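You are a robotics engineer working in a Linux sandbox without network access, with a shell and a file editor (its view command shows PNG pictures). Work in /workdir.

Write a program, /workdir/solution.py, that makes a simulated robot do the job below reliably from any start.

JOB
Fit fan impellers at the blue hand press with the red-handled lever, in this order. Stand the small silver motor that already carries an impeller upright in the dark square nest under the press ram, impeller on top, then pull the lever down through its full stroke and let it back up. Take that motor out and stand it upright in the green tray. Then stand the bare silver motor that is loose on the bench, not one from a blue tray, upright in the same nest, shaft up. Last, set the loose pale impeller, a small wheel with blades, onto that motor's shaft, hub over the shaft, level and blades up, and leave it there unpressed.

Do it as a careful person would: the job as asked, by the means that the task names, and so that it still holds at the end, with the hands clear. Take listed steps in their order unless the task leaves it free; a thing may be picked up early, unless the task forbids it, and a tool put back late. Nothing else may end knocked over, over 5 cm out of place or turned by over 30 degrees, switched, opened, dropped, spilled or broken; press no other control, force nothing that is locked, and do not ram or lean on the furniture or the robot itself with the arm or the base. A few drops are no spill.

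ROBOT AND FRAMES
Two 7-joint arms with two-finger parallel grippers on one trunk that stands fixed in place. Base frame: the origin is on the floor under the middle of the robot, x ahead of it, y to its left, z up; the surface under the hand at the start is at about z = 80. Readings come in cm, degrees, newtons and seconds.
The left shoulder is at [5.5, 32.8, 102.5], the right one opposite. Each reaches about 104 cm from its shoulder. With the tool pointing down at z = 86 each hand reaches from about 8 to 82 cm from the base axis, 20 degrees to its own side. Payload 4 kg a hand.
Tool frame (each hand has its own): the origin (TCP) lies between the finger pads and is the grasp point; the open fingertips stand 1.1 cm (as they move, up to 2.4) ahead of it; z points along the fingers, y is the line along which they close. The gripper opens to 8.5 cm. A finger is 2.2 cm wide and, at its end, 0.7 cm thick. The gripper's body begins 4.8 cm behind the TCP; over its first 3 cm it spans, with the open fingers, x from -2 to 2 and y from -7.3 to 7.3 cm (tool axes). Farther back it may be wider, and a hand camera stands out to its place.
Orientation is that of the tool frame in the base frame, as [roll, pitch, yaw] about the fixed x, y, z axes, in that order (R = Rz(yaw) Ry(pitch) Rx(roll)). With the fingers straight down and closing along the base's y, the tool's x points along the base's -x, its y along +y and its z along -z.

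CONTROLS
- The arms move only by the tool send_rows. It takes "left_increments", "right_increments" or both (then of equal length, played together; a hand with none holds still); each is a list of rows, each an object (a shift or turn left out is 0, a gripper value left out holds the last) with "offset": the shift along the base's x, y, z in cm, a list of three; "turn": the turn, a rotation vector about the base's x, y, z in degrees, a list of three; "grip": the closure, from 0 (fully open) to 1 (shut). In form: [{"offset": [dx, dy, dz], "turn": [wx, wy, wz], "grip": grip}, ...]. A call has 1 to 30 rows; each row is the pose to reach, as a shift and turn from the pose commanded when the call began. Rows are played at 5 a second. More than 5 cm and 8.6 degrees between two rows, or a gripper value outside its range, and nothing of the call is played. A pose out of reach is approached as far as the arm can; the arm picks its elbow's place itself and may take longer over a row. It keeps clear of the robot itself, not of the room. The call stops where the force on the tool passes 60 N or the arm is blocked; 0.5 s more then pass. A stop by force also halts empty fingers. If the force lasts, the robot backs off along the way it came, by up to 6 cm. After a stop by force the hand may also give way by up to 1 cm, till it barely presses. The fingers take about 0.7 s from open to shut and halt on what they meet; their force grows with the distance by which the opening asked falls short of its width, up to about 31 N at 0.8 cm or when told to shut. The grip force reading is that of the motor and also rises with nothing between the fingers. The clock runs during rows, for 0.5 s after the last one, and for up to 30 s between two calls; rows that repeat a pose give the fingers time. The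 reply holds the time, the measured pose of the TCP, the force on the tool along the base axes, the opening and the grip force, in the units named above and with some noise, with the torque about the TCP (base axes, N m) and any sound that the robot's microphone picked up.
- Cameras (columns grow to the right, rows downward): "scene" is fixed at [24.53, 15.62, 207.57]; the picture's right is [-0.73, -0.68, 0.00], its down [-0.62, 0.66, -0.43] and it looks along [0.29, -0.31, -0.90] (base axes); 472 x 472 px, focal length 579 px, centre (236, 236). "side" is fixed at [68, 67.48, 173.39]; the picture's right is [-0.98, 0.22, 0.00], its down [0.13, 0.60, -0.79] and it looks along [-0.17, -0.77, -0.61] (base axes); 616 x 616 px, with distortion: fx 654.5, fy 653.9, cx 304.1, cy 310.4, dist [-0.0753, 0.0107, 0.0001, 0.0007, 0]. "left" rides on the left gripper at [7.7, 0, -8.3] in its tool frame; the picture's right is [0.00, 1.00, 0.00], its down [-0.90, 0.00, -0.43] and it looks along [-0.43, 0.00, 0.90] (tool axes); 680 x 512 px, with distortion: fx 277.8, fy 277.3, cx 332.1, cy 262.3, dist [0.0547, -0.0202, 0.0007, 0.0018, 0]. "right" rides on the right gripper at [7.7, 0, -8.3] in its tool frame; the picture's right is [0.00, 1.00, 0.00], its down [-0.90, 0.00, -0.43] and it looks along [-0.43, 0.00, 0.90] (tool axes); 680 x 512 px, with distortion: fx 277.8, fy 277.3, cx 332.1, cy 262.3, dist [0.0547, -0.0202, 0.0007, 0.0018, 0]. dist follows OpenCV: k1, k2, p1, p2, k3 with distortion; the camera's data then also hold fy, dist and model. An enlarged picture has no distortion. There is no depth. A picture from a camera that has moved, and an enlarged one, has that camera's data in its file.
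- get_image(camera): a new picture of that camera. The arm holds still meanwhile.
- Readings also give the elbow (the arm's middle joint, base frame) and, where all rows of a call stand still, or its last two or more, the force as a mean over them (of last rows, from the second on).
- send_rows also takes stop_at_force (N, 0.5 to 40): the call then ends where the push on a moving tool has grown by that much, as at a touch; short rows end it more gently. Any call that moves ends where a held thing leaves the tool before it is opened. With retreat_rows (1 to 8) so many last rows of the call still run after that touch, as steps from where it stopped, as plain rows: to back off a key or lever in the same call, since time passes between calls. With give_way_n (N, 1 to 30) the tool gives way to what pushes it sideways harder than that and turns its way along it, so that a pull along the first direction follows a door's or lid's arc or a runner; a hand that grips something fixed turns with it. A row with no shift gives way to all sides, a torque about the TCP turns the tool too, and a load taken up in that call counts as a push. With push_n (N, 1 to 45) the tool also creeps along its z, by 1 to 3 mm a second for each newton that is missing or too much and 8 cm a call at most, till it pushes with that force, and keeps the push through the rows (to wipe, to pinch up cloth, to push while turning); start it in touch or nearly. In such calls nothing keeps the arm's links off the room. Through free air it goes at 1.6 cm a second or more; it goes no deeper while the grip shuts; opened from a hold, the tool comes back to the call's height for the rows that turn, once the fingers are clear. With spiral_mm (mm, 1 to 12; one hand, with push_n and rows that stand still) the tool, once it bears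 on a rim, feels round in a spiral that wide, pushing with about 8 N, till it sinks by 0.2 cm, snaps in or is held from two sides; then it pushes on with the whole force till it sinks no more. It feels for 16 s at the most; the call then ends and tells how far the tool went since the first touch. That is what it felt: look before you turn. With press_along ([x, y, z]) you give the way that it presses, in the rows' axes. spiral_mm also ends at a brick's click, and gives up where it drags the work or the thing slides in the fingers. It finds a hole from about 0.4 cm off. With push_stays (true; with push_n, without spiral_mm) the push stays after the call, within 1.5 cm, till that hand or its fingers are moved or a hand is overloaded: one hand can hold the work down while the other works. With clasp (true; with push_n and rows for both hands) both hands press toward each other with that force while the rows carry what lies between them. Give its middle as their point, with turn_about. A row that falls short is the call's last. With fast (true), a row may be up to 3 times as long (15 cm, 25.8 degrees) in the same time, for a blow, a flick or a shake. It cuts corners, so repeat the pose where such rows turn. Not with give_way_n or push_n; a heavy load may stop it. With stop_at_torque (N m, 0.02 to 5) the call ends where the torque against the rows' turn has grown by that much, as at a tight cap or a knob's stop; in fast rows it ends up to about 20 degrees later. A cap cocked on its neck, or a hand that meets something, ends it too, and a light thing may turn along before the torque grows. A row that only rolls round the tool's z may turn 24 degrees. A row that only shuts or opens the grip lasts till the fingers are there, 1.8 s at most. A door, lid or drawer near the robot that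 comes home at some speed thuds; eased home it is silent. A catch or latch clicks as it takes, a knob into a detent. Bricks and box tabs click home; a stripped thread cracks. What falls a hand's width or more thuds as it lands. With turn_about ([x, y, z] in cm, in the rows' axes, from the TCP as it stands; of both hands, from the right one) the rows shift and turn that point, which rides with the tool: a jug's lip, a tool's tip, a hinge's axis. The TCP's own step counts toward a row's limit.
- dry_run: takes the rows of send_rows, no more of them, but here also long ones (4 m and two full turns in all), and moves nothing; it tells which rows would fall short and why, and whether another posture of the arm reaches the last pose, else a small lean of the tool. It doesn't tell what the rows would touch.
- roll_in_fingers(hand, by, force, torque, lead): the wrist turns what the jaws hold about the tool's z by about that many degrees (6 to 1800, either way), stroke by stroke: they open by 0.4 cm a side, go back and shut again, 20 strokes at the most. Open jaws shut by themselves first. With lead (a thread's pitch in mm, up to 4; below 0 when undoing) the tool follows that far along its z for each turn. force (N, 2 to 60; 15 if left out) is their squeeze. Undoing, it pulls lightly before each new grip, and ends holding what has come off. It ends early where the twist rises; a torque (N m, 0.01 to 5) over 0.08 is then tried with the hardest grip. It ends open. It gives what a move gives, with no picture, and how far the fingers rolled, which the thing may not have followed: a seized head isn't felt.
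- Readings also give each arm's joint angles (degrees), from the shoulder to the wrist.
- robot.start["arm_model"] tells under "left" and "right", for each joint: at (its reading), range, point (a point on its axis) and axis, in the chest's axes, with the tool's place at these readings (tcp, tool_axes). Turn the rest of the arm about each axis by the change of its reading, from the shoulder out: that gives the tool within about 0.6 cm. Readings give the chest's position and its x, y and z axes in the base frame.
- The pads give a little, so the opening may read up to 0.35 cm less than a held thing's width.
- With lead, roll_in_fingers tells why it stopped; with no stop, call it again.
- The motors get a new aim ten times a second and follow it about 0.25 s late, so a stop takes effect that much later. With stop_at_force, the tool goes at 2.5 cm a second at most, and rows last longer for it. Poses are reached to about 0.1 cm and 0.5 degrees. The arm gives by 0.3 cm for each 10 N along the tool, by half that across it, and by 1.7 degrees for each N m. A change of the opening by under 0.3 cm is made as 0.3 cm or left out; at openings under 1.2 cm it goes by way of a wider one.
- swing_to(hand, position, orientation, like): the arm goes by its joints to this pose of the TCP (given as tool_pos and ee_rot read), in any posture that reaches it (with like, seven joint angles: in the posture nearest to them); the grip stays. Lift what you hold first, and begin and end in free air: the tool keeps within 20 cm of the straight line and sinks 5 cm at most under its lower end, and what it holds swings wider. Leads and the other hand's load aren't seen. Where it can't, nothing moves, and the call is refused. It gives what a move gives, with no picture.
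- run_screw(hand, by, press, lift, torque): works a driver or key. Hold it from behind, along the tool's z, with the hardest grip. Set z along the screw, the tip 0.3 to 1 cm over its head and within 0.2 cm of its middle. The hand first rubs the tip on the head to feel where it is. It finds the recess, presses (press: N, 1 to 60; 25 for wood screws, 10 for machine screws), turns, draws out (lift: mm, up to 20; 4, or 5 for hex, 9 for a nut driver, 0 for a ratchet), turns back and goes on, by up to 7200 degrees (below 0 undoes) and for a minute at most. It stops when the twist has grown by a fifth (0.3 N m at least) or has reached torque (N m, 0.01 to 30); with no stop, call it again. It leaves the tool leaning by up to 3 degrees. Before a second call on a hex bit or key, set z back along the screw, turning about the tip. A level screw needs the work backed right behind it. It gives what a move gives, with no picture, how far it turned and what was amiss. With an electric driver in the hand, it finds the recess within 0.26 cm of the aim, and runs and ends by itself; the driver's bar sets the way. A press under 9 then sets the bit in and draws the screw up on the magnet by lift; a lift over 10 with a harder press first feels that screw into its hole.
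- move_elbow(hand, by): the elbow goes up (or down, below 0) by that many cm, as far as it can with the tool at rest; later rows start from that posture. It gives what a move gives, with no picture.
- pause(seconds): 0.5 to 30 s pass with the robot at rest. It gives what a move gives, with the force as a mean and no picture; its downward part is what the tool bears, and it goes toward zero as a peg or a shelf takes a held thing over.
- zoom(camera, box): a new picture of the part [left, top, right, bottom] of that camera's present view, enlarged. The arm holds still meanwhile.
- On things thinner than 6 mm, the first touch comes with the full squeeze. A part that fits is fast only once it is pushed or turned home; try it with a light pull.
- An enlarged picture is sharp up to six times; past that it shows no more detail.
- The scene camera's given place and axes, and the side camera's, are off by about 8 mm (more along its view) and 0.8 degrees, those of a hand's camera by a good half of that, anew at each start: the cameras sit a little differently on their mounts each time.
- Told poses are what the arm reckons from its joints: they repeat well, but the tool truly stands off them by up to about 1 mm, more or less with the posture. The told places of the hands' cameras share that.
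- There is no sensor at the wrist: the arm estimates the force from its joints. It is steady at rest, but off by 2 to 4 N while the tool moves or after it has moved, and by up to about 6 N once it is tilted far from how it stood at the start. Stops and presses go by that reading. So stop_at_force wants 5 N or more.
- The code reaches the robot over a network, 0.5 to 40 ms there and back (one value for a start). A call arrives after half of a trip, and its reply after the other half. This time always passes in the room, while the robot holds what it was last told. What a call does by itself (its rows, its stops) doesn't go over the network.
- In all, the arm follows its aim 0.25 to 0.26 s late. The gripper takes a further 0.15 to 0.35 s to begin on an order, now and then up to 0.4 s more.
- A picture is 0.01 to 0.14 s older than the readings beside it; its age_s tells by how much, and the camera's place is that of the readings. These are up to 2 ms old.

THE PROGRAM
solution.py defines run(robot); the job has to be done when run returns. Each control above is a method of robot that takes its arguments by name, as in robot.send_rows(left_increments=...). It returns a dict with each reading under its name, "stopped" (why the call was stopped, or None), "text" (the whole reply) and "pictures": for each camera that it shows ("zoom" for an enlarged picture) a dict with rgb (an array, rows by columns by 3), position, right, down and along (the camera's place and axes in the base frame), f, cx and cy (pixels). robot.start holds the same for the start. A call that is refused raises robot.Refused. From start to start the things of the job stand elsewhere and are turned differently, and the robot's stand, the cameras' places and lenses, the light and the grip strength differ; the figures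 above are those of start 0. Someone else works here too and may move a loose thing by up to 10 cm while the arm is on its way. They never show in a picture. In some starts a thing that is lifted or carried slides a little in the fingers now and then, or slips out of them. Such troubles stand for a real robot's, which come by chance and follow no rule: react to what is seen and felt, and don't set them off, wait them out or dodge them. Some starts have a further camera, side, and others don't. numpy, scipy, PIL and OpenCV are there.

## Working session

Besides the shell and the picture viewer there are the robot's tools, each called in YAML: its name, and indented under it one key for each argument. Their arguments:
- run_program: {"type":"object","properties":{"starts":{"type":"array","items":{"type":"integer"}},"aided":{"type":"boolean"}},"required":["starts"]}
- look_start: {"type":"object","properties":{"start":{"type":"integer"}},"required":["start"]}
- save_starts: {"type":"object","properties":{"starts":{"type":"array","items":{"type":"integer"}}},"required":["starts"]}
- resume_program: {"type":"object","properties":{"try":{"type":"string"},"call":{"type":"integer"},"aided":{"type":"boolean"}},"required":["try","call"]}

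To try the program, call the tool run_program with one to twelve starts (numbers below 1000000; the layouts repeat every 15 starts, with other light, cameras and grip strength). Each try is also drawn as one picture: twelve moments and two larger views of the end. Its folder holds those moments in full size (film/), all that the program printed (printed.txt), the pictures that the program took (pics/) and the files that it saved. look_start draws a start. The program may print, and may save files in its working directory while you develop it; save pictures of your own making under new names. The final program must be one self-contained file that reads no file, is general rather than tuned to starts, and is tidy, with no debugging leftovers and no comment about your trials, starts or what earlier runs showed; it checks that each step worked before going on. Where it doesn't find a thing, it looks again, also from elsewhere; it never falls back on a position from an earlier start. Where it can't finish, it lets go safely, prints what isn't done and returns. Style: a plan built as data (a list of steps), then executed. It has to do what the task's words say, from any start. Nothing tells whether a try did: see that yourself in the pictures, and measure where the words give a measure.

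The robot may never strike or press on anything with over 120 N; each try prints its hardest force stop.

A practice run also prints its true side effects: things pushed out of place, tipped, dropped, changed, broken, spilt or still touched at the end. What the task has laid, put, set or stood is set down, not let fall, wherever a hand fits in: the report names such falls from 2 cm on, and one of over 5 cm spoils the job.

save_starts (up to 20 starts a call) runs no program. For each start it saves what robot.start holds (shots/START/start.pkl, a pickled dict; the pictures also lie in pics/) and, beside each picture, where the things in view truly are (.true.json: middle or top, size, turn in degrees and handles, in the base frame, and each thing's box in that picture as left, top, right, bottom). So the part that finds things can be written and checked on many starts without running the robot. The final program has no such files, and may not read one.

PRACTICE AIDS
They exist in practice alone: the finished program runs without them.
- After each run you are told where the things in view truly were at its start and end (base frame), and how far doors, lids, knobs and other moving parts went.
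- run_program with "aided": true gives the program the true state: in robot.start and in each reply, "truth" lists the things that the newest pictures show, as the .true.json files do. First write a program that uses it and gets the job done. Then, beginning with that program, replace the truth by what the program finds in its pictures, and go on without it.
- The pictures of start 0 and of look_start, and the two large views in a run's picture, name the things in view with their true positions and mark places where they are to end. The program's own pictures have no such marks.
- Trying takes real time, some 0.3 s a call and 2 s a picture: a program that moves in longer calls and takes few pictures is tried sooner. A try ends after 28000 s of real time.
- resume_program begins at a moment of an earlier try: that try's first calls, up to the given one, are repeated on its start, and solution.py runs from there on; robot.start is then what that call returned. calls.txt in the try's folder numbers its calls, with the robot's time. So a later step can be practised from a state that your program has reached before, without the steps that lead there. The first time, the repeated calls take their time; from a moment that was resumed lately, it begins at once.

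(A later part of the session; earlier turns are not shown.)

run_program:
  starts: [3,4,5,6,7,8]

```text
start 3: the program ran to its end; ended at 263 s after 159 calls; force stops 0; side effects: pcb passed was pushed out of place; picture: runs/024_start3/film.png
truly, at the start (base frame, cm): motor with loose impeller middle [51.6, 8.8, 82.6], turned -58.0 degrees; arbor press nest top [68.0, 8.0, 83.8], turned -90.0 degrees; arbor press lever middle [74.5, 2.0, 116.3], turned to -0.0 degrees (shut 0.0, open 100.0); passed tray top [39.9, -24.6, 80.4], turned -136.0 degrees; untested small motor middle [44.6, 20.5, 82.6], turned 142.0 degrees; unchecked impeller middle [45.3, -3.3, 80.8], turned 5.0 degrees; passed tray middle [39.9, -24.6, 81.5], turned -136.0 degrees; motor tester ram middle [70.0, -25.0, 103.9], slid to 0.0 (shut 0.0, open 8.5); motor reject tray middle [40.0, -51.1, 82.5], turned 0.0 degrees; impeller middle [51.6, 8.8, 85.5], slid to 0.0 (shut 0.0, open 0.5); arbor press ram middle [68.0, 8.0, 106.5], slid to -0.0 (shut 0.0, open 6.0); motor tester power switch middle [67.5, -37.7, 84.8], turned to 0.0 degrees (shut 0.0, open 70.0); motor tester start button middle [68.1, -43.0, 84.5], slid to -0.0 (shut 0.0, open 0.4)
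truly, at the end (base frame, cm): motor with loose impeller middle [55.2, -17.8, 83.0], turned -75.0 degrees; arbor press nest top [68.0, 8.0, 83.8], turned -90.0 degrees; arbor press lever middle [74.5, 2.0, 116.3], turned to -0.0 degrees (shut 0.0, open 100.0); passed tray top [45.3, -21.7, 80.4], turned -136.0 degrees; untested small motor middle [67.8, 8.0, 86.4], turned 108.0 degrees; unchecked impeller middle [67.8, 8.0, 89.9], turned 80.0 degrees; arbor press ram middle [68.0, 8.0, 106.5], slid to 0.0 (shut 0.0, open 6.0); impeller middle [55.2, -17.8, 85.4], slid to 0.5 (shut 0.0, open 0.5); passed tray middle [45.3, -21.7, 81.5], turned -136.0 degrees; motor tester ram middle [70.0, -25.0, 103.9], slid to 0.0 (shut 0.0, open 8.5); motor bench tools drawer middle [42.0, -18.0, 69.0], slid to 0.0 (shut 0.0, open 35.2); motor reject tray middle [40.0, -51.1, 82.5], turned 0.0 degrees; to check tray middle [38.0, -76.1, 81.5], turned -90.0 degrees
truly, parts that move: arbor press lever turns from 0 (shut) to 100 (open) degrees: -0 at the start, -0 to 100 on the way, -0 at the end; motor tester ram slides from 0 (shut) to 85 (open) mm: 0 at the start, 0 to 0 on the way, 0 at the end; impeller slides from 0 (shut) to 5 (open) mm: 0 at the start, 0 to 5 on the way, 5 at the end; arbor press ram slides from 0 (shut) to 60 (open) mm: -0 at the start, -0 to 60 on the way, 0 at the end; motor tester power switch turns from 0 (shut) to 70 (open) degrees: 0 at the start, 0 to 0 on the way, 0 at the end; motor tester start button slides from 0 (shut) to 4 (open) mm: -0 at the start, -0 to -0 on the way, -0 at the end; impeller balancer power switch turns from 0 (shut) to 70 (open) degrees: 0 at the start, 0 to 0 on the way, 0 at the end; motor bench tools drawer slides from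 0 (shut) to 352 (open) mm: 0 at the start, 0 to 0 on the way, 0 at the end
Trouble while trying to stand that motor in the green tray: the tray is not where it was.
The job is done.

start 4: the program ran to its end; ended at 283 s after 182 calls; force stops 0; side effects: rotor tipped; picture: runs/024_start4/film.png
truly, at the start (base frame, cm): motor with loose impeller middle [59.3, 27.4, 82.6], turned 174.0 degrees; arbor press nest top [68.0, 8.0, 83.8], turned -90.0 degrees; arbor press lever middle [74.5, 2.0, 116.3], turned to -0.0 degrees (shut 0.0, open 100.0); passed tray top [35.1, -25.1, 80.4], turned 153.0 degrees; untested small motor middle [43.4, -8.0, 82.6], turned -25.0 degrees; unchecked impeller middle [50.0, -0.7, 80.8], turned 171.0 degrees; passed tray middle [35.1, -25.1, 81.5], turned 153.0 degrees; motor reject tray middle [40.0, -47.8, 82.5], turned 0.0 degrees; motor tester ram middle [70.0, -25.0, 103.9], slid to 0.0 (shut 0.0, open 8.5); impeller middle [59.3, 27.4, 85.5], slid to 0.0 (shut 0.0, open 0.5); arbor press ram middle [68.0, 8.0, 106.5], slid to -0.0 (shut 0.0, open 6.0); motor tester power switch middle [67.5, -37.7, 84.8], turned to 0.0 degrees (shut 0.0, open 70.0); motor tester start button middle [68.1, -43.0, 84.5], slid to -0.0 (shut 0.0, open 0.4)
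truly, at the end (base frame, cm): motor with loose impeller middle [55.1, -28.5, 82.0], turned 165.0 degrees; arbor press nest top [68.0, 8.0, 83.8], turned -90.0 degrees; arbor press lever middle [74.5, 2.0, 116.3], turned to -0.0 degrees (shut 0.0, open 100.0); passed tray top [35.1, -25.1, 80.4], turned 153.0 degrees; untested small motor middle [43.4, -8.0, 82.6], turned -25.0 degrees; unchecked impeller middle [50.0, -0.7, 80.8], turned 171.0 degrees; to check tray middle [38.0, -72.8, 81.5], turned -90.0 degrees; motor reject tray middle [40.0, -47.8, 82.5], turned 0.0 degrees; arbor press ram middle [68.0, 8.0, 106.5], slid to 0.0 (shut 0.0, open 6.0)
truly, parts that move: arbor press lever turns from 0 (shut) to 100 (open) degrees: -0 at the start, -0 to 100 on the way, -0 at the end; motor tester ram slides from 0 (shut) to 85 (open) mm: 0 at the start, 0 to 0 on the way, 0 at the end; impeller slides from 0 (shut) to 5 (open) mm: 0 at the start, 0 to 5 on the way, 5 at the end; arbor press ram slides from 0 (shut) to 60 (open) mm: -0 at the start, -0 to 60 on the way, 0 at the end; motor tester power switch turns from 0 (shut) to 70 (open) degrees: 0 at the start, 0 to 0 on the way, 0 at the end; motor tester start button slides from 0 (shut) to 4 (open) mm: -0 at the start, -0 to -0 on the way, -0 at the end; impeller balancer power switch turns from 0 (shut) to 70 (open) degrees: 0 at the start, 0 to 0 on the way, 0 at the end; motor bench tools drawer slides from 0 (shut) to 352 (open) mm: 0 at the start, 0 to 0 on the way, 0 at the end
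Trouble while trying to stand that motor in the green tray: the arm was stopped: stopped in row 28 (left hand): the held thing left the tool; the commanded pose is now the measured one.
Trouble while trying to stand that motor in the green tray: the pressed motor is not to be seen.
Trouble while trying to stand that motor in the green tray: the pressed motor is not to be seen.
Trouble while trying to stand that motor in the green tray: the pressed motor is not to be seen.
Trouble while trying to stand that motor in the green tray: the pressed motor is not to be seen.
Not done: stand that motor in the green tray; stand the bare motor in the nest; set the loose impeller on its shaft; take the hand away.

start 5: the program ran to its end; ended at 239 s after 148 calls; force stops 0; side effects: none; picture: runs/024_start5/film.png
truly, at the start (base frame, cm): motor with loose impeller middle [60.0, 19.8, 82.6], turned -91.0 degrees; arbor press nest top [73.0, 13.0, 83.8], turned -90.0 degrees; arbor press lever middle [79.5, 7.0, 116.3], turned to -0.0 degrees (shut 0.0, open 100.0); passed tray top [36.9, -6.4, 80.4], turned 83.0 degrees; untested small motor middle [40.8, 12.5, 82.6], turned 114.0 degrees; unchecked impeller middle [54.9, -0.2, 80.8], turned 118.0 degrees; motor reject tray middle [45.0, -44.3, 82.5], turned 0.0 degrees; impeller middle [60.0, 19.8, 85.5], slid to 0.0 (shut 0.0, open 0.5); motor tester ram middle [75.0, -20.0, 103.9], slid to 0.0 (shut 0.0, open 8.5); arbor press ram middle [73.0, 13.0, 106.5], slid to -0.0 (shut 0.0, open 6.0); passed tray middle [36.9, -6.4, 81.5], turned 83.0 degrees; motor tester power switch middle [72.5, -32.7, 84.8], turned to 0.0 degrees (shut 0.0, open 70.0)
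truly, at the end (base frame, cm): motor with loose impeller middle [38.0, -15.1, 83.0], turned -177.0 degrees; arbor press nest top [73.0, 13.0, 83.8], turned -90.0 degrees; arbor press lever middle [79.5, 7.0, 116.3], turned to -0.0 degrees (shut 0.0, open 100.0); passed tray top [36.9, -6.4, 80.4], turned 83.0 degrees; untested small motor middle [72.9, 12.9, 86.4], turned -161.0 degrees; unchecked impeller middle [72.9, 12.9, 89.9], turned -155.0 degrees; arbor press ram middle [73.0, 13.0, 106.5], slid to 0.0 (shut 0.0, open 6.0); passed tray middle [36.9, -6.4, 81.5], turned 83.0 degrees; impeller middle [38.0, -15.1, 85.4], slid to 0.5 (shut 0.0, open 0.5); motor tester ram middle [75.0, -20.0, 103.9], slid to 0.0 (shut 0.0, open 8.5); motor bench tools drawer middle [47.0, -13.0, 69.0], slid to 0.0 (shut 0.0, open 35.2); to check tray middle [43.0, -69.3, 81.5], turned -90.0 degrees
truly, parts that move: arbor press lever turns from 0 (shut) to 100 (open) degrees: -0 at the start, -0 to 100 on the way, -0 at the end; impeller slides from 0 (shut) to 5 (open) mm: 0 at the start, 0 to 5 on the way, 5 at the end; motor tester ram slides from 0 (shut) to 85 (open) mm: 0 at the start, 0 to 0 on the way, 0 at the end; arbor press ram slides from 0 (shut) to 60 (open) mm: -0 at the start, -0 to 60 on the way, 0 at the end; motor tester power switch turns from 0 (shut) to 70 (open) degrees: 0 at the start, 0 to 0 on the way, 0 at the end; impeller balancer power switch turns from 0 (shut) to 70 (open) degrees: 0 at the start, 0 to 0 on the way, 0 at the end; motor bench tools drawer slides from 0 (shut) to 352 (open) mm: 0 at the start, 0 to 0 on the way, 0 at the end; motor tester start button slides from 0 (shut) to 4 (open) mm: -0 at the start, -0 to -0 on the way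, -0 at the end
The job is done.

start 6: the program ran to its end; ended at 233 s after 144 calls; force stops 0; side effects: none; picture: runs/024_start6/film.png
truly, at the start (base frame, cm): motor with loose impeller middle [55.2, 13.2, 82.6], turned -124.0 degrees; arbor press nest top [68.0, 8.0, 83.8], turned -90.0 degrees; arbor press lever middle [74.5, 2.0, 116.3], turned to -0.0 degrees (shut 0.0, open 100.0); passed tray top [43.4, -40.5, 80.4], turned -118.0 degrees; untested small motor middle [45.5, -2.4, 82.6], turned 126.0 degrees; unchecked impeller middle [44.8, -15.0, 80.8], turned -134.0 degrees; passed tray middle [43.4, -40.5, 81.5], turned -118.0 degrees; motor tester ram middle [70.0, -25.0, 103.9], slid to 0.0 (shut 0.0, open 8.5); impeller middle [55.2, 13.2, 85.5], slid to 0.0 (shut 0.0, open 0.5); arbor press ram middle [68.0, 8.0, 106.5], slid to -0.0 (shut 0.0, open 6.0); motor tester power switch middle [67.5, -37.7, 84.8], turned to 0.0 degrees (shut 0.0, open 70.0); motor tester start button middle [68.1, -43.0, 84.5], slid to -0.0 (shut 0.0, open 0.4); motor reject tray middle [40.0, -64.3, 82.5], turned 0.0 degrees
truly, at the end (base frame, cm): motor with loose impeller middle [42.1, -47.9, 83.0], turned 156.0 degrees; arbor press nest top [68.0, 8.0, 83.8], turned -90.0 degrees; arbor press lever middle [74.5, 2.0, 116.3], turned to -0.0 degrees (shut 0.0, open 100.0); passed tray top [43.4, -40.5, 80.4], turned -118.0 degrees; untested small motor middle [68.1, 8.0, 86.4], turned 75.0 degrees; unchecked impeller middle [68.1, 8.0, 89.9], turned -97.0 degrees; arbor press ram middle [68.0, 8.0, 106.5], slid to 0.0 (shut 0.0, open 6.0); motor tester ram middle [70.0, -25.0, 103.9], slid to 0.0 (shut 0.0, open 8.5);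 motor reject tray middle [40.0, -64.3, 82.5], turned 0.0 degrees; motor bench tools drawer middle [42.0, -18.0, 69.0], slid to 0.0 (shut 0.0, open 35.2); impeller middle [42.1, -47.9, 85.4], slid to 0.5 (shut 0.0, open 0.5)
truly, parts that move: arbor press lever turns from 0 (shut) to 100 (open) degrees: -0 at the start, -0 to 100 on the way, -0 at the end; motor tester ram slides from 0 (shut) to 85 (open) mm: 0 at the start, 0 to 0 on the way, 0 at the end; impeller slides from 0 (shut) to 5 (open) mm: 0 at the start, 0 to 5 on the way, 5 at the end; arbor press ram slides from 0 (shut) to 60 (open) mm: -0 at the start, -0 to 60 on the way, 0 at the end; motor tester power switch turns from 0 (shut) to 70 (open) degrees: 0 at the start, 0 to 0 on the way, 0 at the end; motor tester start button slides from 0 (shut) to 4 (open) mm: -0 at the start, -0 to -0 on the way, -0 at the end; impeller balancer power switch turns from 0 (shut) to 70 (open) degrees: 0 at the start, 0 to 0 on the way, 0 at the end; motor bench tools drawer slides from 0 (shut) to 352 (open) mm: 0 at the start, 0 to 0 on the way, 0 at the end
The job is done.

start 7: the program ran to its end; ended at 281 s after 184 calls; force stops 0; side effects: none; picture: runs/024_start7/film.png
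truly, at the start (base frame, cm): motor with loose impeller middle [59.3, 14.0, 82.6], turned 149.0 degrees; arbor press nest top [73.0, 13.0, 83.8], turned -90.0 degrees; arbor press lever middle [79.5, 7.0, 116.3], turned to -0.0 degrees (shut 0.0, open 100.0); passed tray top [43.7, -15.3, 80.4], turned 135.0 degrees; untested small motor middle [66.4, -2.2, 82.6], turned -148.0 degrees; unchecked impeller middle [46.5, 4.6, 80.8], turned -154.0 degrees; motor reject tray middle [45.0, -41.9, 82.5], turned 0.0 degrees; passed tray middle [43.7, -15.3, 81.5], turned 135.0 degrees; impeller middle [59.3, 14.0, 85.5], slid to 0.0 (shut 0.0, open 0.5); motor tester ram middle [75.0, -20.0, 103.9], slid to 0.0 (shut 0.0, open 8.5); arbor press ram middle [73.0, 13.0, 106.5], slid to -0.0 (shut 0.0, open 6.0); motor tester power switch middle [72.5, -32.7, 84.8], turned to 0.0 degrees (shut 0.0, open 70.0)
truly, at the end (base frame, cm): motor with loose impeller middle [51.0, -19.7, 83.0], turned 138.0 degrees; arbor press nest top [73.0, 13.0, 83.8], turned -90.0 degrees; arbor press lever middle [79.5, 7.0, 116.3], turned to -0.0 degrees (shut 0.0, open 100.0); passed tray top [43.7, -15.3, 80.4], turned 135.0 degrees; untested small motor middle [73.0, 13.0, 86.4], turned -147.0 degrees; unchecked impeller middle [72.9, 13.0, 89.9], turned -129.0 degrees; arbor press ram middle [73.0, 13.0, 106.5], slid to 0.0 (shut 0.0, open 6.0); impeller middle [51.0, -19.7, 85.4], slid to 0.5 (shut 0.0, open 0.5); passed tray middle [43.7, -15.3, 81.5], turned 135.0 degrees; motor tester ram middle [75.0, -20.0, 103.9], slid to 0.0 (shut 0.0, open 8.5); motor bench tools drawer middle [47.0, -13.0, 69.0], slid to 0.0 (shut 0.0, open 35.2); to check tray middle [43.0, -66.9,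 81.5], turned -90.0 degrees
truly, parts that move: arbor press lever turns from 0 (shut) to 100 (open) degrees: -0 at the start, -0 to 100 on the way, -0 at the end; impeller slides from 0 (shut) to 5 (open) mm: 0 at the start, 0 to 5 on the way, 5 at the end; motor tester ram slides from 0 (shut) to 85 (open) mm: 0 at the start, 0 to 0 on the way, 0 at the end; arbor press ram slides from 0 (shut) to 60 (open) mm: -0 at the start, -0 to 60 on the way, 0 at the end; motor tester power switch turns from 0 (shut) to 70 (open) degrees: 0 at the start, 0 to 0 on the way, 0 at the end; impeller balancer power switch turns from 0 (shut) to 70 (open) degrees: 0 at the start, 0 to 0 on the way, 0 at the end; motor bench tools drawer slides from 0 (shut) to 352 (open) mm: 0 at the start, 0 to 0 on the way, 0 at the end; motor tester start button slides from 0 (shut) to 4 (open) mm: -0 at the start, -0 to -0 on the way, -0 at the end
Trouble while trying to set the loose impeller on its shaft: the arm was stopped: stopped in row 21 (left hand): the held thing left the tool; the commanded pose is now the measured one.
Trouble while trying to set the loose impeller on its shaft: the arm was stopped: stopped in row 8 (left hand): the held thing left the tool; the commanded pose is now the measured one.
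The job is done.

start 8: the program ran to its end; ended at 232 s after 146 calls; force stops 0; side effects: none; picture: runs/024_start8/film.png
truly, at the start (base frame, cm): motor with loose impeller middle [56.9, 25.3, 82.6], turned 25.0 degrees; arbor press nest top [78.0, 8.0, 83.8], turned -90.0 degrees; arbor press lever middle [84.5, 2.0, 116.3], turned to -0.0 degrees (shut 0.0, open 100.0); passed tray top [45.7, -22.9, 80.4], turned 111.0 degrees; untested small motor middle [66.0, -7.3, 82.6], turned -16.0 degrees; unchecked impeller middle [49.9, -2.2, 80.8], turned -107.0 degrees; impeller middle [56.9, 25.3, 85.5], slid to 0.0 (shut 0.0, open 0.5); passed tray middle [45.7, -22.9, 81.5], turned 111.0 degrees; motor reject tray middle [50.0, -45.7, 82.5], turned 0.0 degrees; motor tester ram middle [80.0, -25.0, 103.9], slid to 0.0 (shut 0.0, open 8.5)
truly, at the end (base frame, cm): motor with loose impeller middle [49.7, -27.4, 83.0], turned -20.0 degrees; arbor press nest top [78.0, 8.0, 83.8], turned -90.0 degrees; arbor press lever middle [84.5, 2.0, 116.3], turned to -0.0 degrees (shut 0.0, open 100.0); passed tray top [45.7, -22.9, 80.4], turned 111.0 degrees; untested small motor middle [77.9, 8.0, 86.4], turned 29.0 degrees; unchecked impeller middle [77.8, 8.1, 89.9], turned -51.0 degrees; arbor press ram middle [78.0, 8.0, 106.5], slid to 0.0 (shut 0.0, open 6.0); motor tester ram middle [80.0, -25.0, 103.9], slid to 0.0 (shut 0.0, open 8.5); motor bench tools drawer middle [52.0, -18.0, 69.0], slid to 0.0 (shut 0.0, open 35.2); passed tray middle [45.7, -22.9, 81.5], turned 111.0 degrees; impeller middle [49.7, -27.4, 85.4], slid to 0.5 (shut 0.0, open 0.5)
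truly, parts that move: arbor press lever turns from 0 (shut) to 100 (open) degrees: -0 at the start, -0 to 99.9 on the way, -0 at the end; impeller slides from 0 (shut) to 5 (open) mm: 0 at the start, 0 to 5 on the way, 5 at the end; motor tester ram slides from 0 (shut) to 85 (open) mm: 0 at the start, 0 to 0 on the way, 0 at the end; arbor press ram slides from 0 (shut) to 60 (open) mm: -0 at the start, -0 to 59.9 on the way, 0 at the end; motor bench tools drawer slides from 0 (shut) to 352 (open) mm: 0 at the start, 0 to 0 on the way, 0 at the end; motor tester power switch turns from 0 (shut) to 70 (open) degrees: 0 at the start, 0 to 0 on the way, 0 at the end; motor tester start button slides from 0 (shut) to 4 (open) mm: -0 at the start, -0 to -0 on the way, -0 at the end
The job is done.
```

```bash
cd /workdir; wc -l src/* solution.py; cat src/p0_head.py src/p1_arm.py src/p2_parts.py
```

```text
   100 src/p0_head.py
   156 src/p1_arm.py
    69 src/p2_parts.py
   205 src/p3a_fit.py
    64 src/p3b_models.py
   209 src/p3c_scene.py
   109 src/p4_plan.py
   522 src/p5_job.py
  1447 solution.py
  2881 total
"""Fit fan impellers at the hand press.

The left arm does the work with its fingers nearly level, so that the hand fits under the press
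head; the right arm stands aside. Things are found by colour and then measured by fitting their
edges. Lengths are in cm, angles in degrees and forces in N, all in the base frame.
"""
from collections.abc import Callable
from dataclasses import dataclass
from functools import cached_property

import cv2
import numpy as np
from scipy import ndimage, optimize, spatial
from scipy.spatial.transform import Rotation

UP = np.array([0.0, 0.0, 1.0])


class Trouble(Exception):
    """Something did not go as planned; the step may be tried again after a new look."""


def unit(vector):
    return vector / np.linalg.norm(vector, axis=-1, keepdims=True)


def turn(vector):
    """Rotation matrix of a rotation vector."""
    return Rotation.from_rotvec(vector, degrees=True).as_matrix()


def turn_between(first, second):
    """Rotation vector that takes the first set of axes to the second."""
    return Rotation.from_matrix(second @ first.T).as_rotvec(degrees=True)


def heading(yaw):
    return np.array([np.cos(np.radians(yaw)), np.sin(np.radians(yaw)), 0.0])


def pointing(yaw, tilt):
    """The direction that is raised by tilt from straight down, toward the heading."""
    yaw, tilt = np.broadcast_arrays(np.radians(yaw), np.radians(tilt))
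    return np.stack([np.sin(tilt) * np.cos(yaw), np.sin(tilt) * np.sin(yaw), -np.cos(tilt)], -1)


def tool_axes(yaw, tilt):
    """The tool's axes with the fingers pointing that way and the camera on top."""
    x, z = pointing(yaw, tilt + 90), pointing(yaw, tilt)
    return np.column_stack([x, np.cross(z, x), z])


def spaced(low, high, step):
    """Even steps of at most that size, both ends included."""
    return np.linspace(low, high, int(np.ceil(abs(high - low) / step - 1e-9)) + 1)


def grid(*axes):
    """Every combination of the values, one to a row."""
    return np.stack(np.meshgrid(*axes, indexing="ij"), -1).reshape(-1, len(axes)).astype(float)


def ring(radius, height, count):
    angle = np.linspace(0, 2 * np.pi, count, endpoint=False)
    return np.column_stack([radius * np.cos(angle), radius * np.sin(angle), np.full(count, height)])


@dataclass
class Pose:
    """Where a thing is: its origin (a part's foot, the nest's floor, under the tray's middle) and axes."""
    at: np.ndarray
    axes: np.ndarray

    def place(self, points):
        return self.at + np.asarray(points, float) @ self.axes.T

    def local(self, points):
        return (points - self.at) @ self.axes

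    def carry(self, other):
        """The pose that is given in this one's frame."""
        return Pose(self.place(other.at), self.axes @ other.axes)

    def relative(self, other):
        """The other pose in this one's frame."""
        return Pose(self.local(other.at), self.axes.T @ other.axes)

    @property
    def yaw(self):
        return np.degrees(np.arctan2(self.axes[1, 0], self.axes[0, 0]))

    @property
    def lean(self):
        return np.degrees(np.arccos(np.clip(self.axes[2, 2], -1, 1)))


def standing(at, yaw=0.0):
    return Pose(np.array(at, float), turn(yaw * UP))


# ---------------------------------------------------------------------------------------- the arm

FULL_OPENING = 8.5
STEEP = 45  # a hand tilted by less than this works from above
UPPER_ARM, FOREARM, WRIST_TO_TCP = 42.1, 31.4, 31.0


class Arm:
    """One arm: moves that are checked against the readings, and its kinematics."""

    def __init__(self, robot, side):
        self.robot, self.side, self.reply = robot, side, robot.start
        model = robot.start["arm_model"][side]
        chest, origin = np.array(robot.start["chest axes"]).T, np.array(robot.start["chest position"])
        self.model_angles, self.limits = np.array(model["at"]), np.array(model["range"])
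        self.model_points = np.array(model["point"]) @ chest.T + origin
        self.model_axes = unit(np.array(model["axis"]) @ chest.T)
        self.model_tool = chest @ model["tcp"] + origin, chest @ np.array(model["tool_axes"]).T
        self.shoulder = self.model_points[1]

    def reading(self, name):
        return np.array(self.reply[f"{self.side}_{name}"], float)

    @property
    def position(self):
        return self.reading("tool_pos")

    @property
    def axes(self):
        return Rotation.from_euler("xyz", self.reading("ee_rot"), degrees=True).as_matrix()

    @property
    def pose(self):
        return Pose(self.position, self.axes)

    @property
    def yaw(self):
        """The hand's heading, counted from the direction in which the arm reaches out."""
        closing, line = self.axes[:, 1], self.position - self.shoulder
        outward = np.degrees(np.arctan2(line[1], line[0]))
        return outward + (np.degrees(np.arctan2(closing[0], -closing[1])) - outward + 180) % 360 - 180

    @property
    def tilt(self):
        return np.degrees(np.arctan2(self.axes[2, 0], -self.axes[2, 2]))

    @property
    def opening(self):
        return float(self.reading("grip_width"))

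    def forward(self, angles):
        """Position and axes of the tool at these joint angles."""
        axes, shift = np.eye(3), np.zeros(3)
        for point, axis, angle in zip(self.model_points, self.model_axes, angles - self.model_angles):
            joint = turn(axis * angle)
            shift, axes = shift + axes @ (point - joint @ point), axes @ joint
        return axes @ self.model_tool[0] + shift, axes @ self.model_tool[1]

    def posture(self, pose, tilt):
        """Joint angles for a pose, elbow on top; the wrist bends down for a steep hand, else up."""
        position, axes = pose[:3], tool_axes(pose[3], tilt)

        def error(angles):
            reached, reached_axes = self.forward(angles)
            return np.r_[reached - position, 0.5 * turn_between(reached_axes, axes), 0.1 * angles[2]]

        wrist = position - WRIST_TO_TCP * axes[:, 2] - self.shoulder
        guess = [-np.degrees(np.arctan2(wrist[1], wrist[0])), 40, 0, 100, 0, 60 if tilt < STEEP else -60, 0]
        result = optimize.least_squares(error, guess, bounds=(self.limits[:, 0] + 4, self.limits[:, 1] - 4))
        if result.cost > 0.01:
            raise Trouble("no posture reaches the pose")
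        return result.x

    def elbow_on_top(self, wrists):
        """The highest elbow for these wrist places, where all joints have the most room."""
        line = wrists - self.shoulder
        span = np.linalg.norm(line, axis=-1, keepdims=True)
        line = line / span
        along = (UPPER_ARM ** 2 - FOREARM ** 2 + span ** 2) / (2 * span)
        across = np.sqrt(np.maximum(UPPER_ARM ** 2 - along ** 2, 0))
        return self.shoulder + along * line + across * unit(UP - line[..., 2:] * line)

    def slack(self, positions, yaw, tilt):
        """About how many cm these tool poses keep from the arm's limits and from a straight wrist."""
        wrists = positions - WRIST_TO_TCP * pointing(yaw, tilt)
        line = wrists - self.shoulder
        span = np.linalg.norm(line, axis=-1)
        forearm = unit(wrists - self.elbow_on_top(wrists))
        bend = np.degrees(np.arccos(np.clip(np.sum(forearm * pointing(yaw, tilt), -1), -1, 1)))
        twist = np.abs(yaw - np.degrees(np.arctan2(line[..., 1], line[..., 0])))
        return np.minimum.reduce([span - 27, 70.5 - span, wrists[..., 0] - 19,
                                  (bend - 13) / 2, (105 - bend) / 2, (140 - twist) / 4])

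    def swing(self, angles):
        """Go along the straight line in joint space, in hops short enough to be predictable."""
        start = self.reading("joint angles")
        for part in spaced(0, 1, 36 / max(np.abs(angles - start).max(), 36))[1:]:
            like = start + part * (angles - start)
            position, axes = self.forward(like)
            orientation = Rotation.from_matrix(axes).as_euler("xyz", degrees=True)
            self.reply = self.robot.swing_to(hand=self.side, position=position.tolist(),
                                             orientation=orientation.tolist(), like=like.tolist())
            if self.reply["stopped"]:
                raise Trouble(f"the {self.side} arm was stopped: {self.reply['stopped']}")

    def raise_elbow(self):
        top = self.elbow_on_top(self.position - WRIST_TO_TCP * self.axes[:, 2])
        sunk = top[2] - self.reading("elbow")[2]
        if sunk > 3:
            self.reply = self.robot.move_elbow(hand=self.side, by=float(sunk - 0.5))

    def send(self, poses, origin=None, **options):
        """One call of rows; origin is the commanded pose, where a load bends the arm off it."""
        position, axes = origin or (self.position, self.axes)
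        rows = [{"offset": (p - position).tolist(), "turn": turn_between(axes, a).tolist()} for p, a in poses]
        self.reply = self.robot.send_rows(**{f"{self.side}_increments": rows}, **options)
        for line in self.reply["text"].split("\n"):
            if "heard" in line or "out of reach" in line:
                log(">>", line[:150])
        return self.reply["stopped"]

    def follow(self, waypoints, step):
        """Go through the waypoints in free air, at most step cm to a row."""
        poses = [(self.position, self.axes)]
        for position, axes in waypoints:
            last, last_axes = poses[-1]
            rotation = turn_between(last_axes, axes)
            rows = max(np.linalg.norm(position - last) / step, np.linalg.norm(rotation) / min(3 * step, 7), 1)
            poses += [(last + t * (position - last), turn(t * rotation) @ last_axes)
                      for t in spaced(0, 1, 1 / rows)[1:]]
        for first in range(1, len(poses), 30):
            if first > 1:
                self.raise_elbow()
            part = poses[first:first + 30]
            if self.send(part):
                log("STOP", self.reply["stopped"], first, self.position, self.opening)
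                raise Trouble(f"the arm was stopped: {self.reply['stopped']}")
            if np.linalg.norm(self.position - part[-1][0]) > 0.7:
                raise Trouble("the arm fell short of its aim")

    def shift(self, offset, step=2.0):
        self.follow([(self.position + offset, self.axes)], step)

    def settle(self):
        self.reply = self.robot.pause(seconds=0.5)

    def lower_to_touch(self, depth, aside=0.0):
        """Sink slowly until the held thing bears on something; tells whether it did."""
        rows = [(self.position + aside - d * UP, self.axes) for d in spaced(0, depth, max(0.1, depth / 29))[1:]]
        return bool(self.send(rows, stop_at_force=5))

    def set_opening(self, width):
        rows = [{"grip": float(np.clip(1 - width / FULL_OPENING, 0, 1))}]
        self.reply = self.robot.send_rows(**{f"{self.side}_increments": rows})


# -------------------------------------------------------------------------------------- the parts

@dataclass(frozen=True)
class Grip:
    """How a part is taken: the hand's tilt, the TCP's place from the part's foot, the openings."""
    tilt: float
    back: float
    up: float
    opening: float
    width: float
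    hides: bool = False  # whether the shut fingers hide the part from the camera

    def tool(self, spots):
        """Hand poses (x, y, z, yaw) for a part whose foot and approach are given in the same form."""
        spots = np.asarray(spots, float)
        yaw = np.radians(spots[..., 3])
        return spots + np.stack([-self.back * np.cos(yaw), -self.back * np.sin(yaw), self.up + 0 * yaw, 0 * yaw], -1)


@dataclass(frozen=True)
class Kind:
    """A loose part: its bulk as cylinders (radius, bottom, top), its impeller's height, its grips."""
    name: str
    bulk: tuple
    wheel: float | None
    grips: tuple


MOTOR_RADIUS, MOTOR_BODY, SHAFT_TIP = 1.4, 3.8, 5.3
WHEEL_RADIUS, WHEEL_HEIGHT, BLADE_PITCH = 2.6, 1.55, 360 / 11
BY_THE_BODY = Grip(tilt=70, back=1.35, up=2.7, opening=6.4, width=2.8)

FITTED = Kind("motor with the loose impeller", ((MOTOR_RADIUS, 0, 4.7), (WHEEL_RADIUS, 4.7, 6.3)), 4.7,
              (BY_THE_BODY, Grip(tilt=70, back=0.7, up=6.3, opening=6.6, width=5.2)))
PRESSED = Kind("pressed motor", ((MOTOR_RADIUS, 0, 4.2), (WHEEL_RADIUS, 4.2, 5.8)), 4.2,
               (BY_THE_BODY, Grip(tilt=70, back=0.7, up=5.8, opening=6.6, width=5.2)))
BARE = Kind("bare motor", ((MOTOR_RADIUS, 0, SHAFT_TIP),), None,
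            (Grip(tilt=70, back=1.1, up=2.75, opening=5.4, width=2.8),
             Grip(tilt=70, back=1.2, up=5.95, opening=3.6, width=0.3, hides=True)))
WHEEL = Kind("impeller", ((WHEEL_RADIUS, 0, WHEEL_HEIGHT),), 0.0,
             (Grip(tilt=66, back=0.7, up=2.05, opening=6.8, width=5.2),
              Grip(tilt=0, back=0.0, up=2.5, opening=6.6, width=5.2),
              Grip(tilt=25, back=0.3, up=2.6, opening=6.6, width=5.2)))

# The press, from the middle of the nest's floor: x toward its column, y to the left.
NEST_HEIGHT, NEST_HALF, NEST_OUTER, NEST_RIM = 3.8, 2.13, 2.65, 0.5
PLATE = (-6.1, 14.85, -8.0, 8.0, -0.8)  # front, back, right, left, top
PRESS_STANDING = (PLATE, (6.5, 15.0, -3.7, 3.7, 40.0))
PRESS_HANGING = ((-1.5, 1.5, -1.5, 1.5, 11.3), (-3.2, 12.0, -3.7, 3.7, 16.5), (0.5, 12.0, -8.0, 0.0, 18.5))
LEVER_PIVOT, LEVER_REST, LEVER_STROKE, LEVER_GRIP = np.array([3.0, -6.0, 21.1]), 72.9, 100.0, 20.5

TRAY_HALF, TRAY_WALL, TRAY_HEIGHT, TRAY_FLOOR = np.array([12.4, 8.9]), 0.8, 2.9, 0.4


def rectangle(front, back, right, left, height=0.0):
    return np.array([[front, right, height], [back, right, height], [back, left, height], [front, left, height]])


def tray_walls(height):
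    (x, y), wall = TRAY_HALF, TRAY_WALL
    return [rectangle(*wall_box, height) for wall_box in
            ((-x, x, -y, wall - y), (-x, x, y - wall, y), (-x, wall - x, -y, y), (x - wall, x, -y, y))]


def pad_tip(opening):
    """How far the fingertips stand ahead of the TCP; they swing forward as they close."""
    return np.sqrt(32.5 - (opening / 2 - 0.6) ** 2) - 3.28
```

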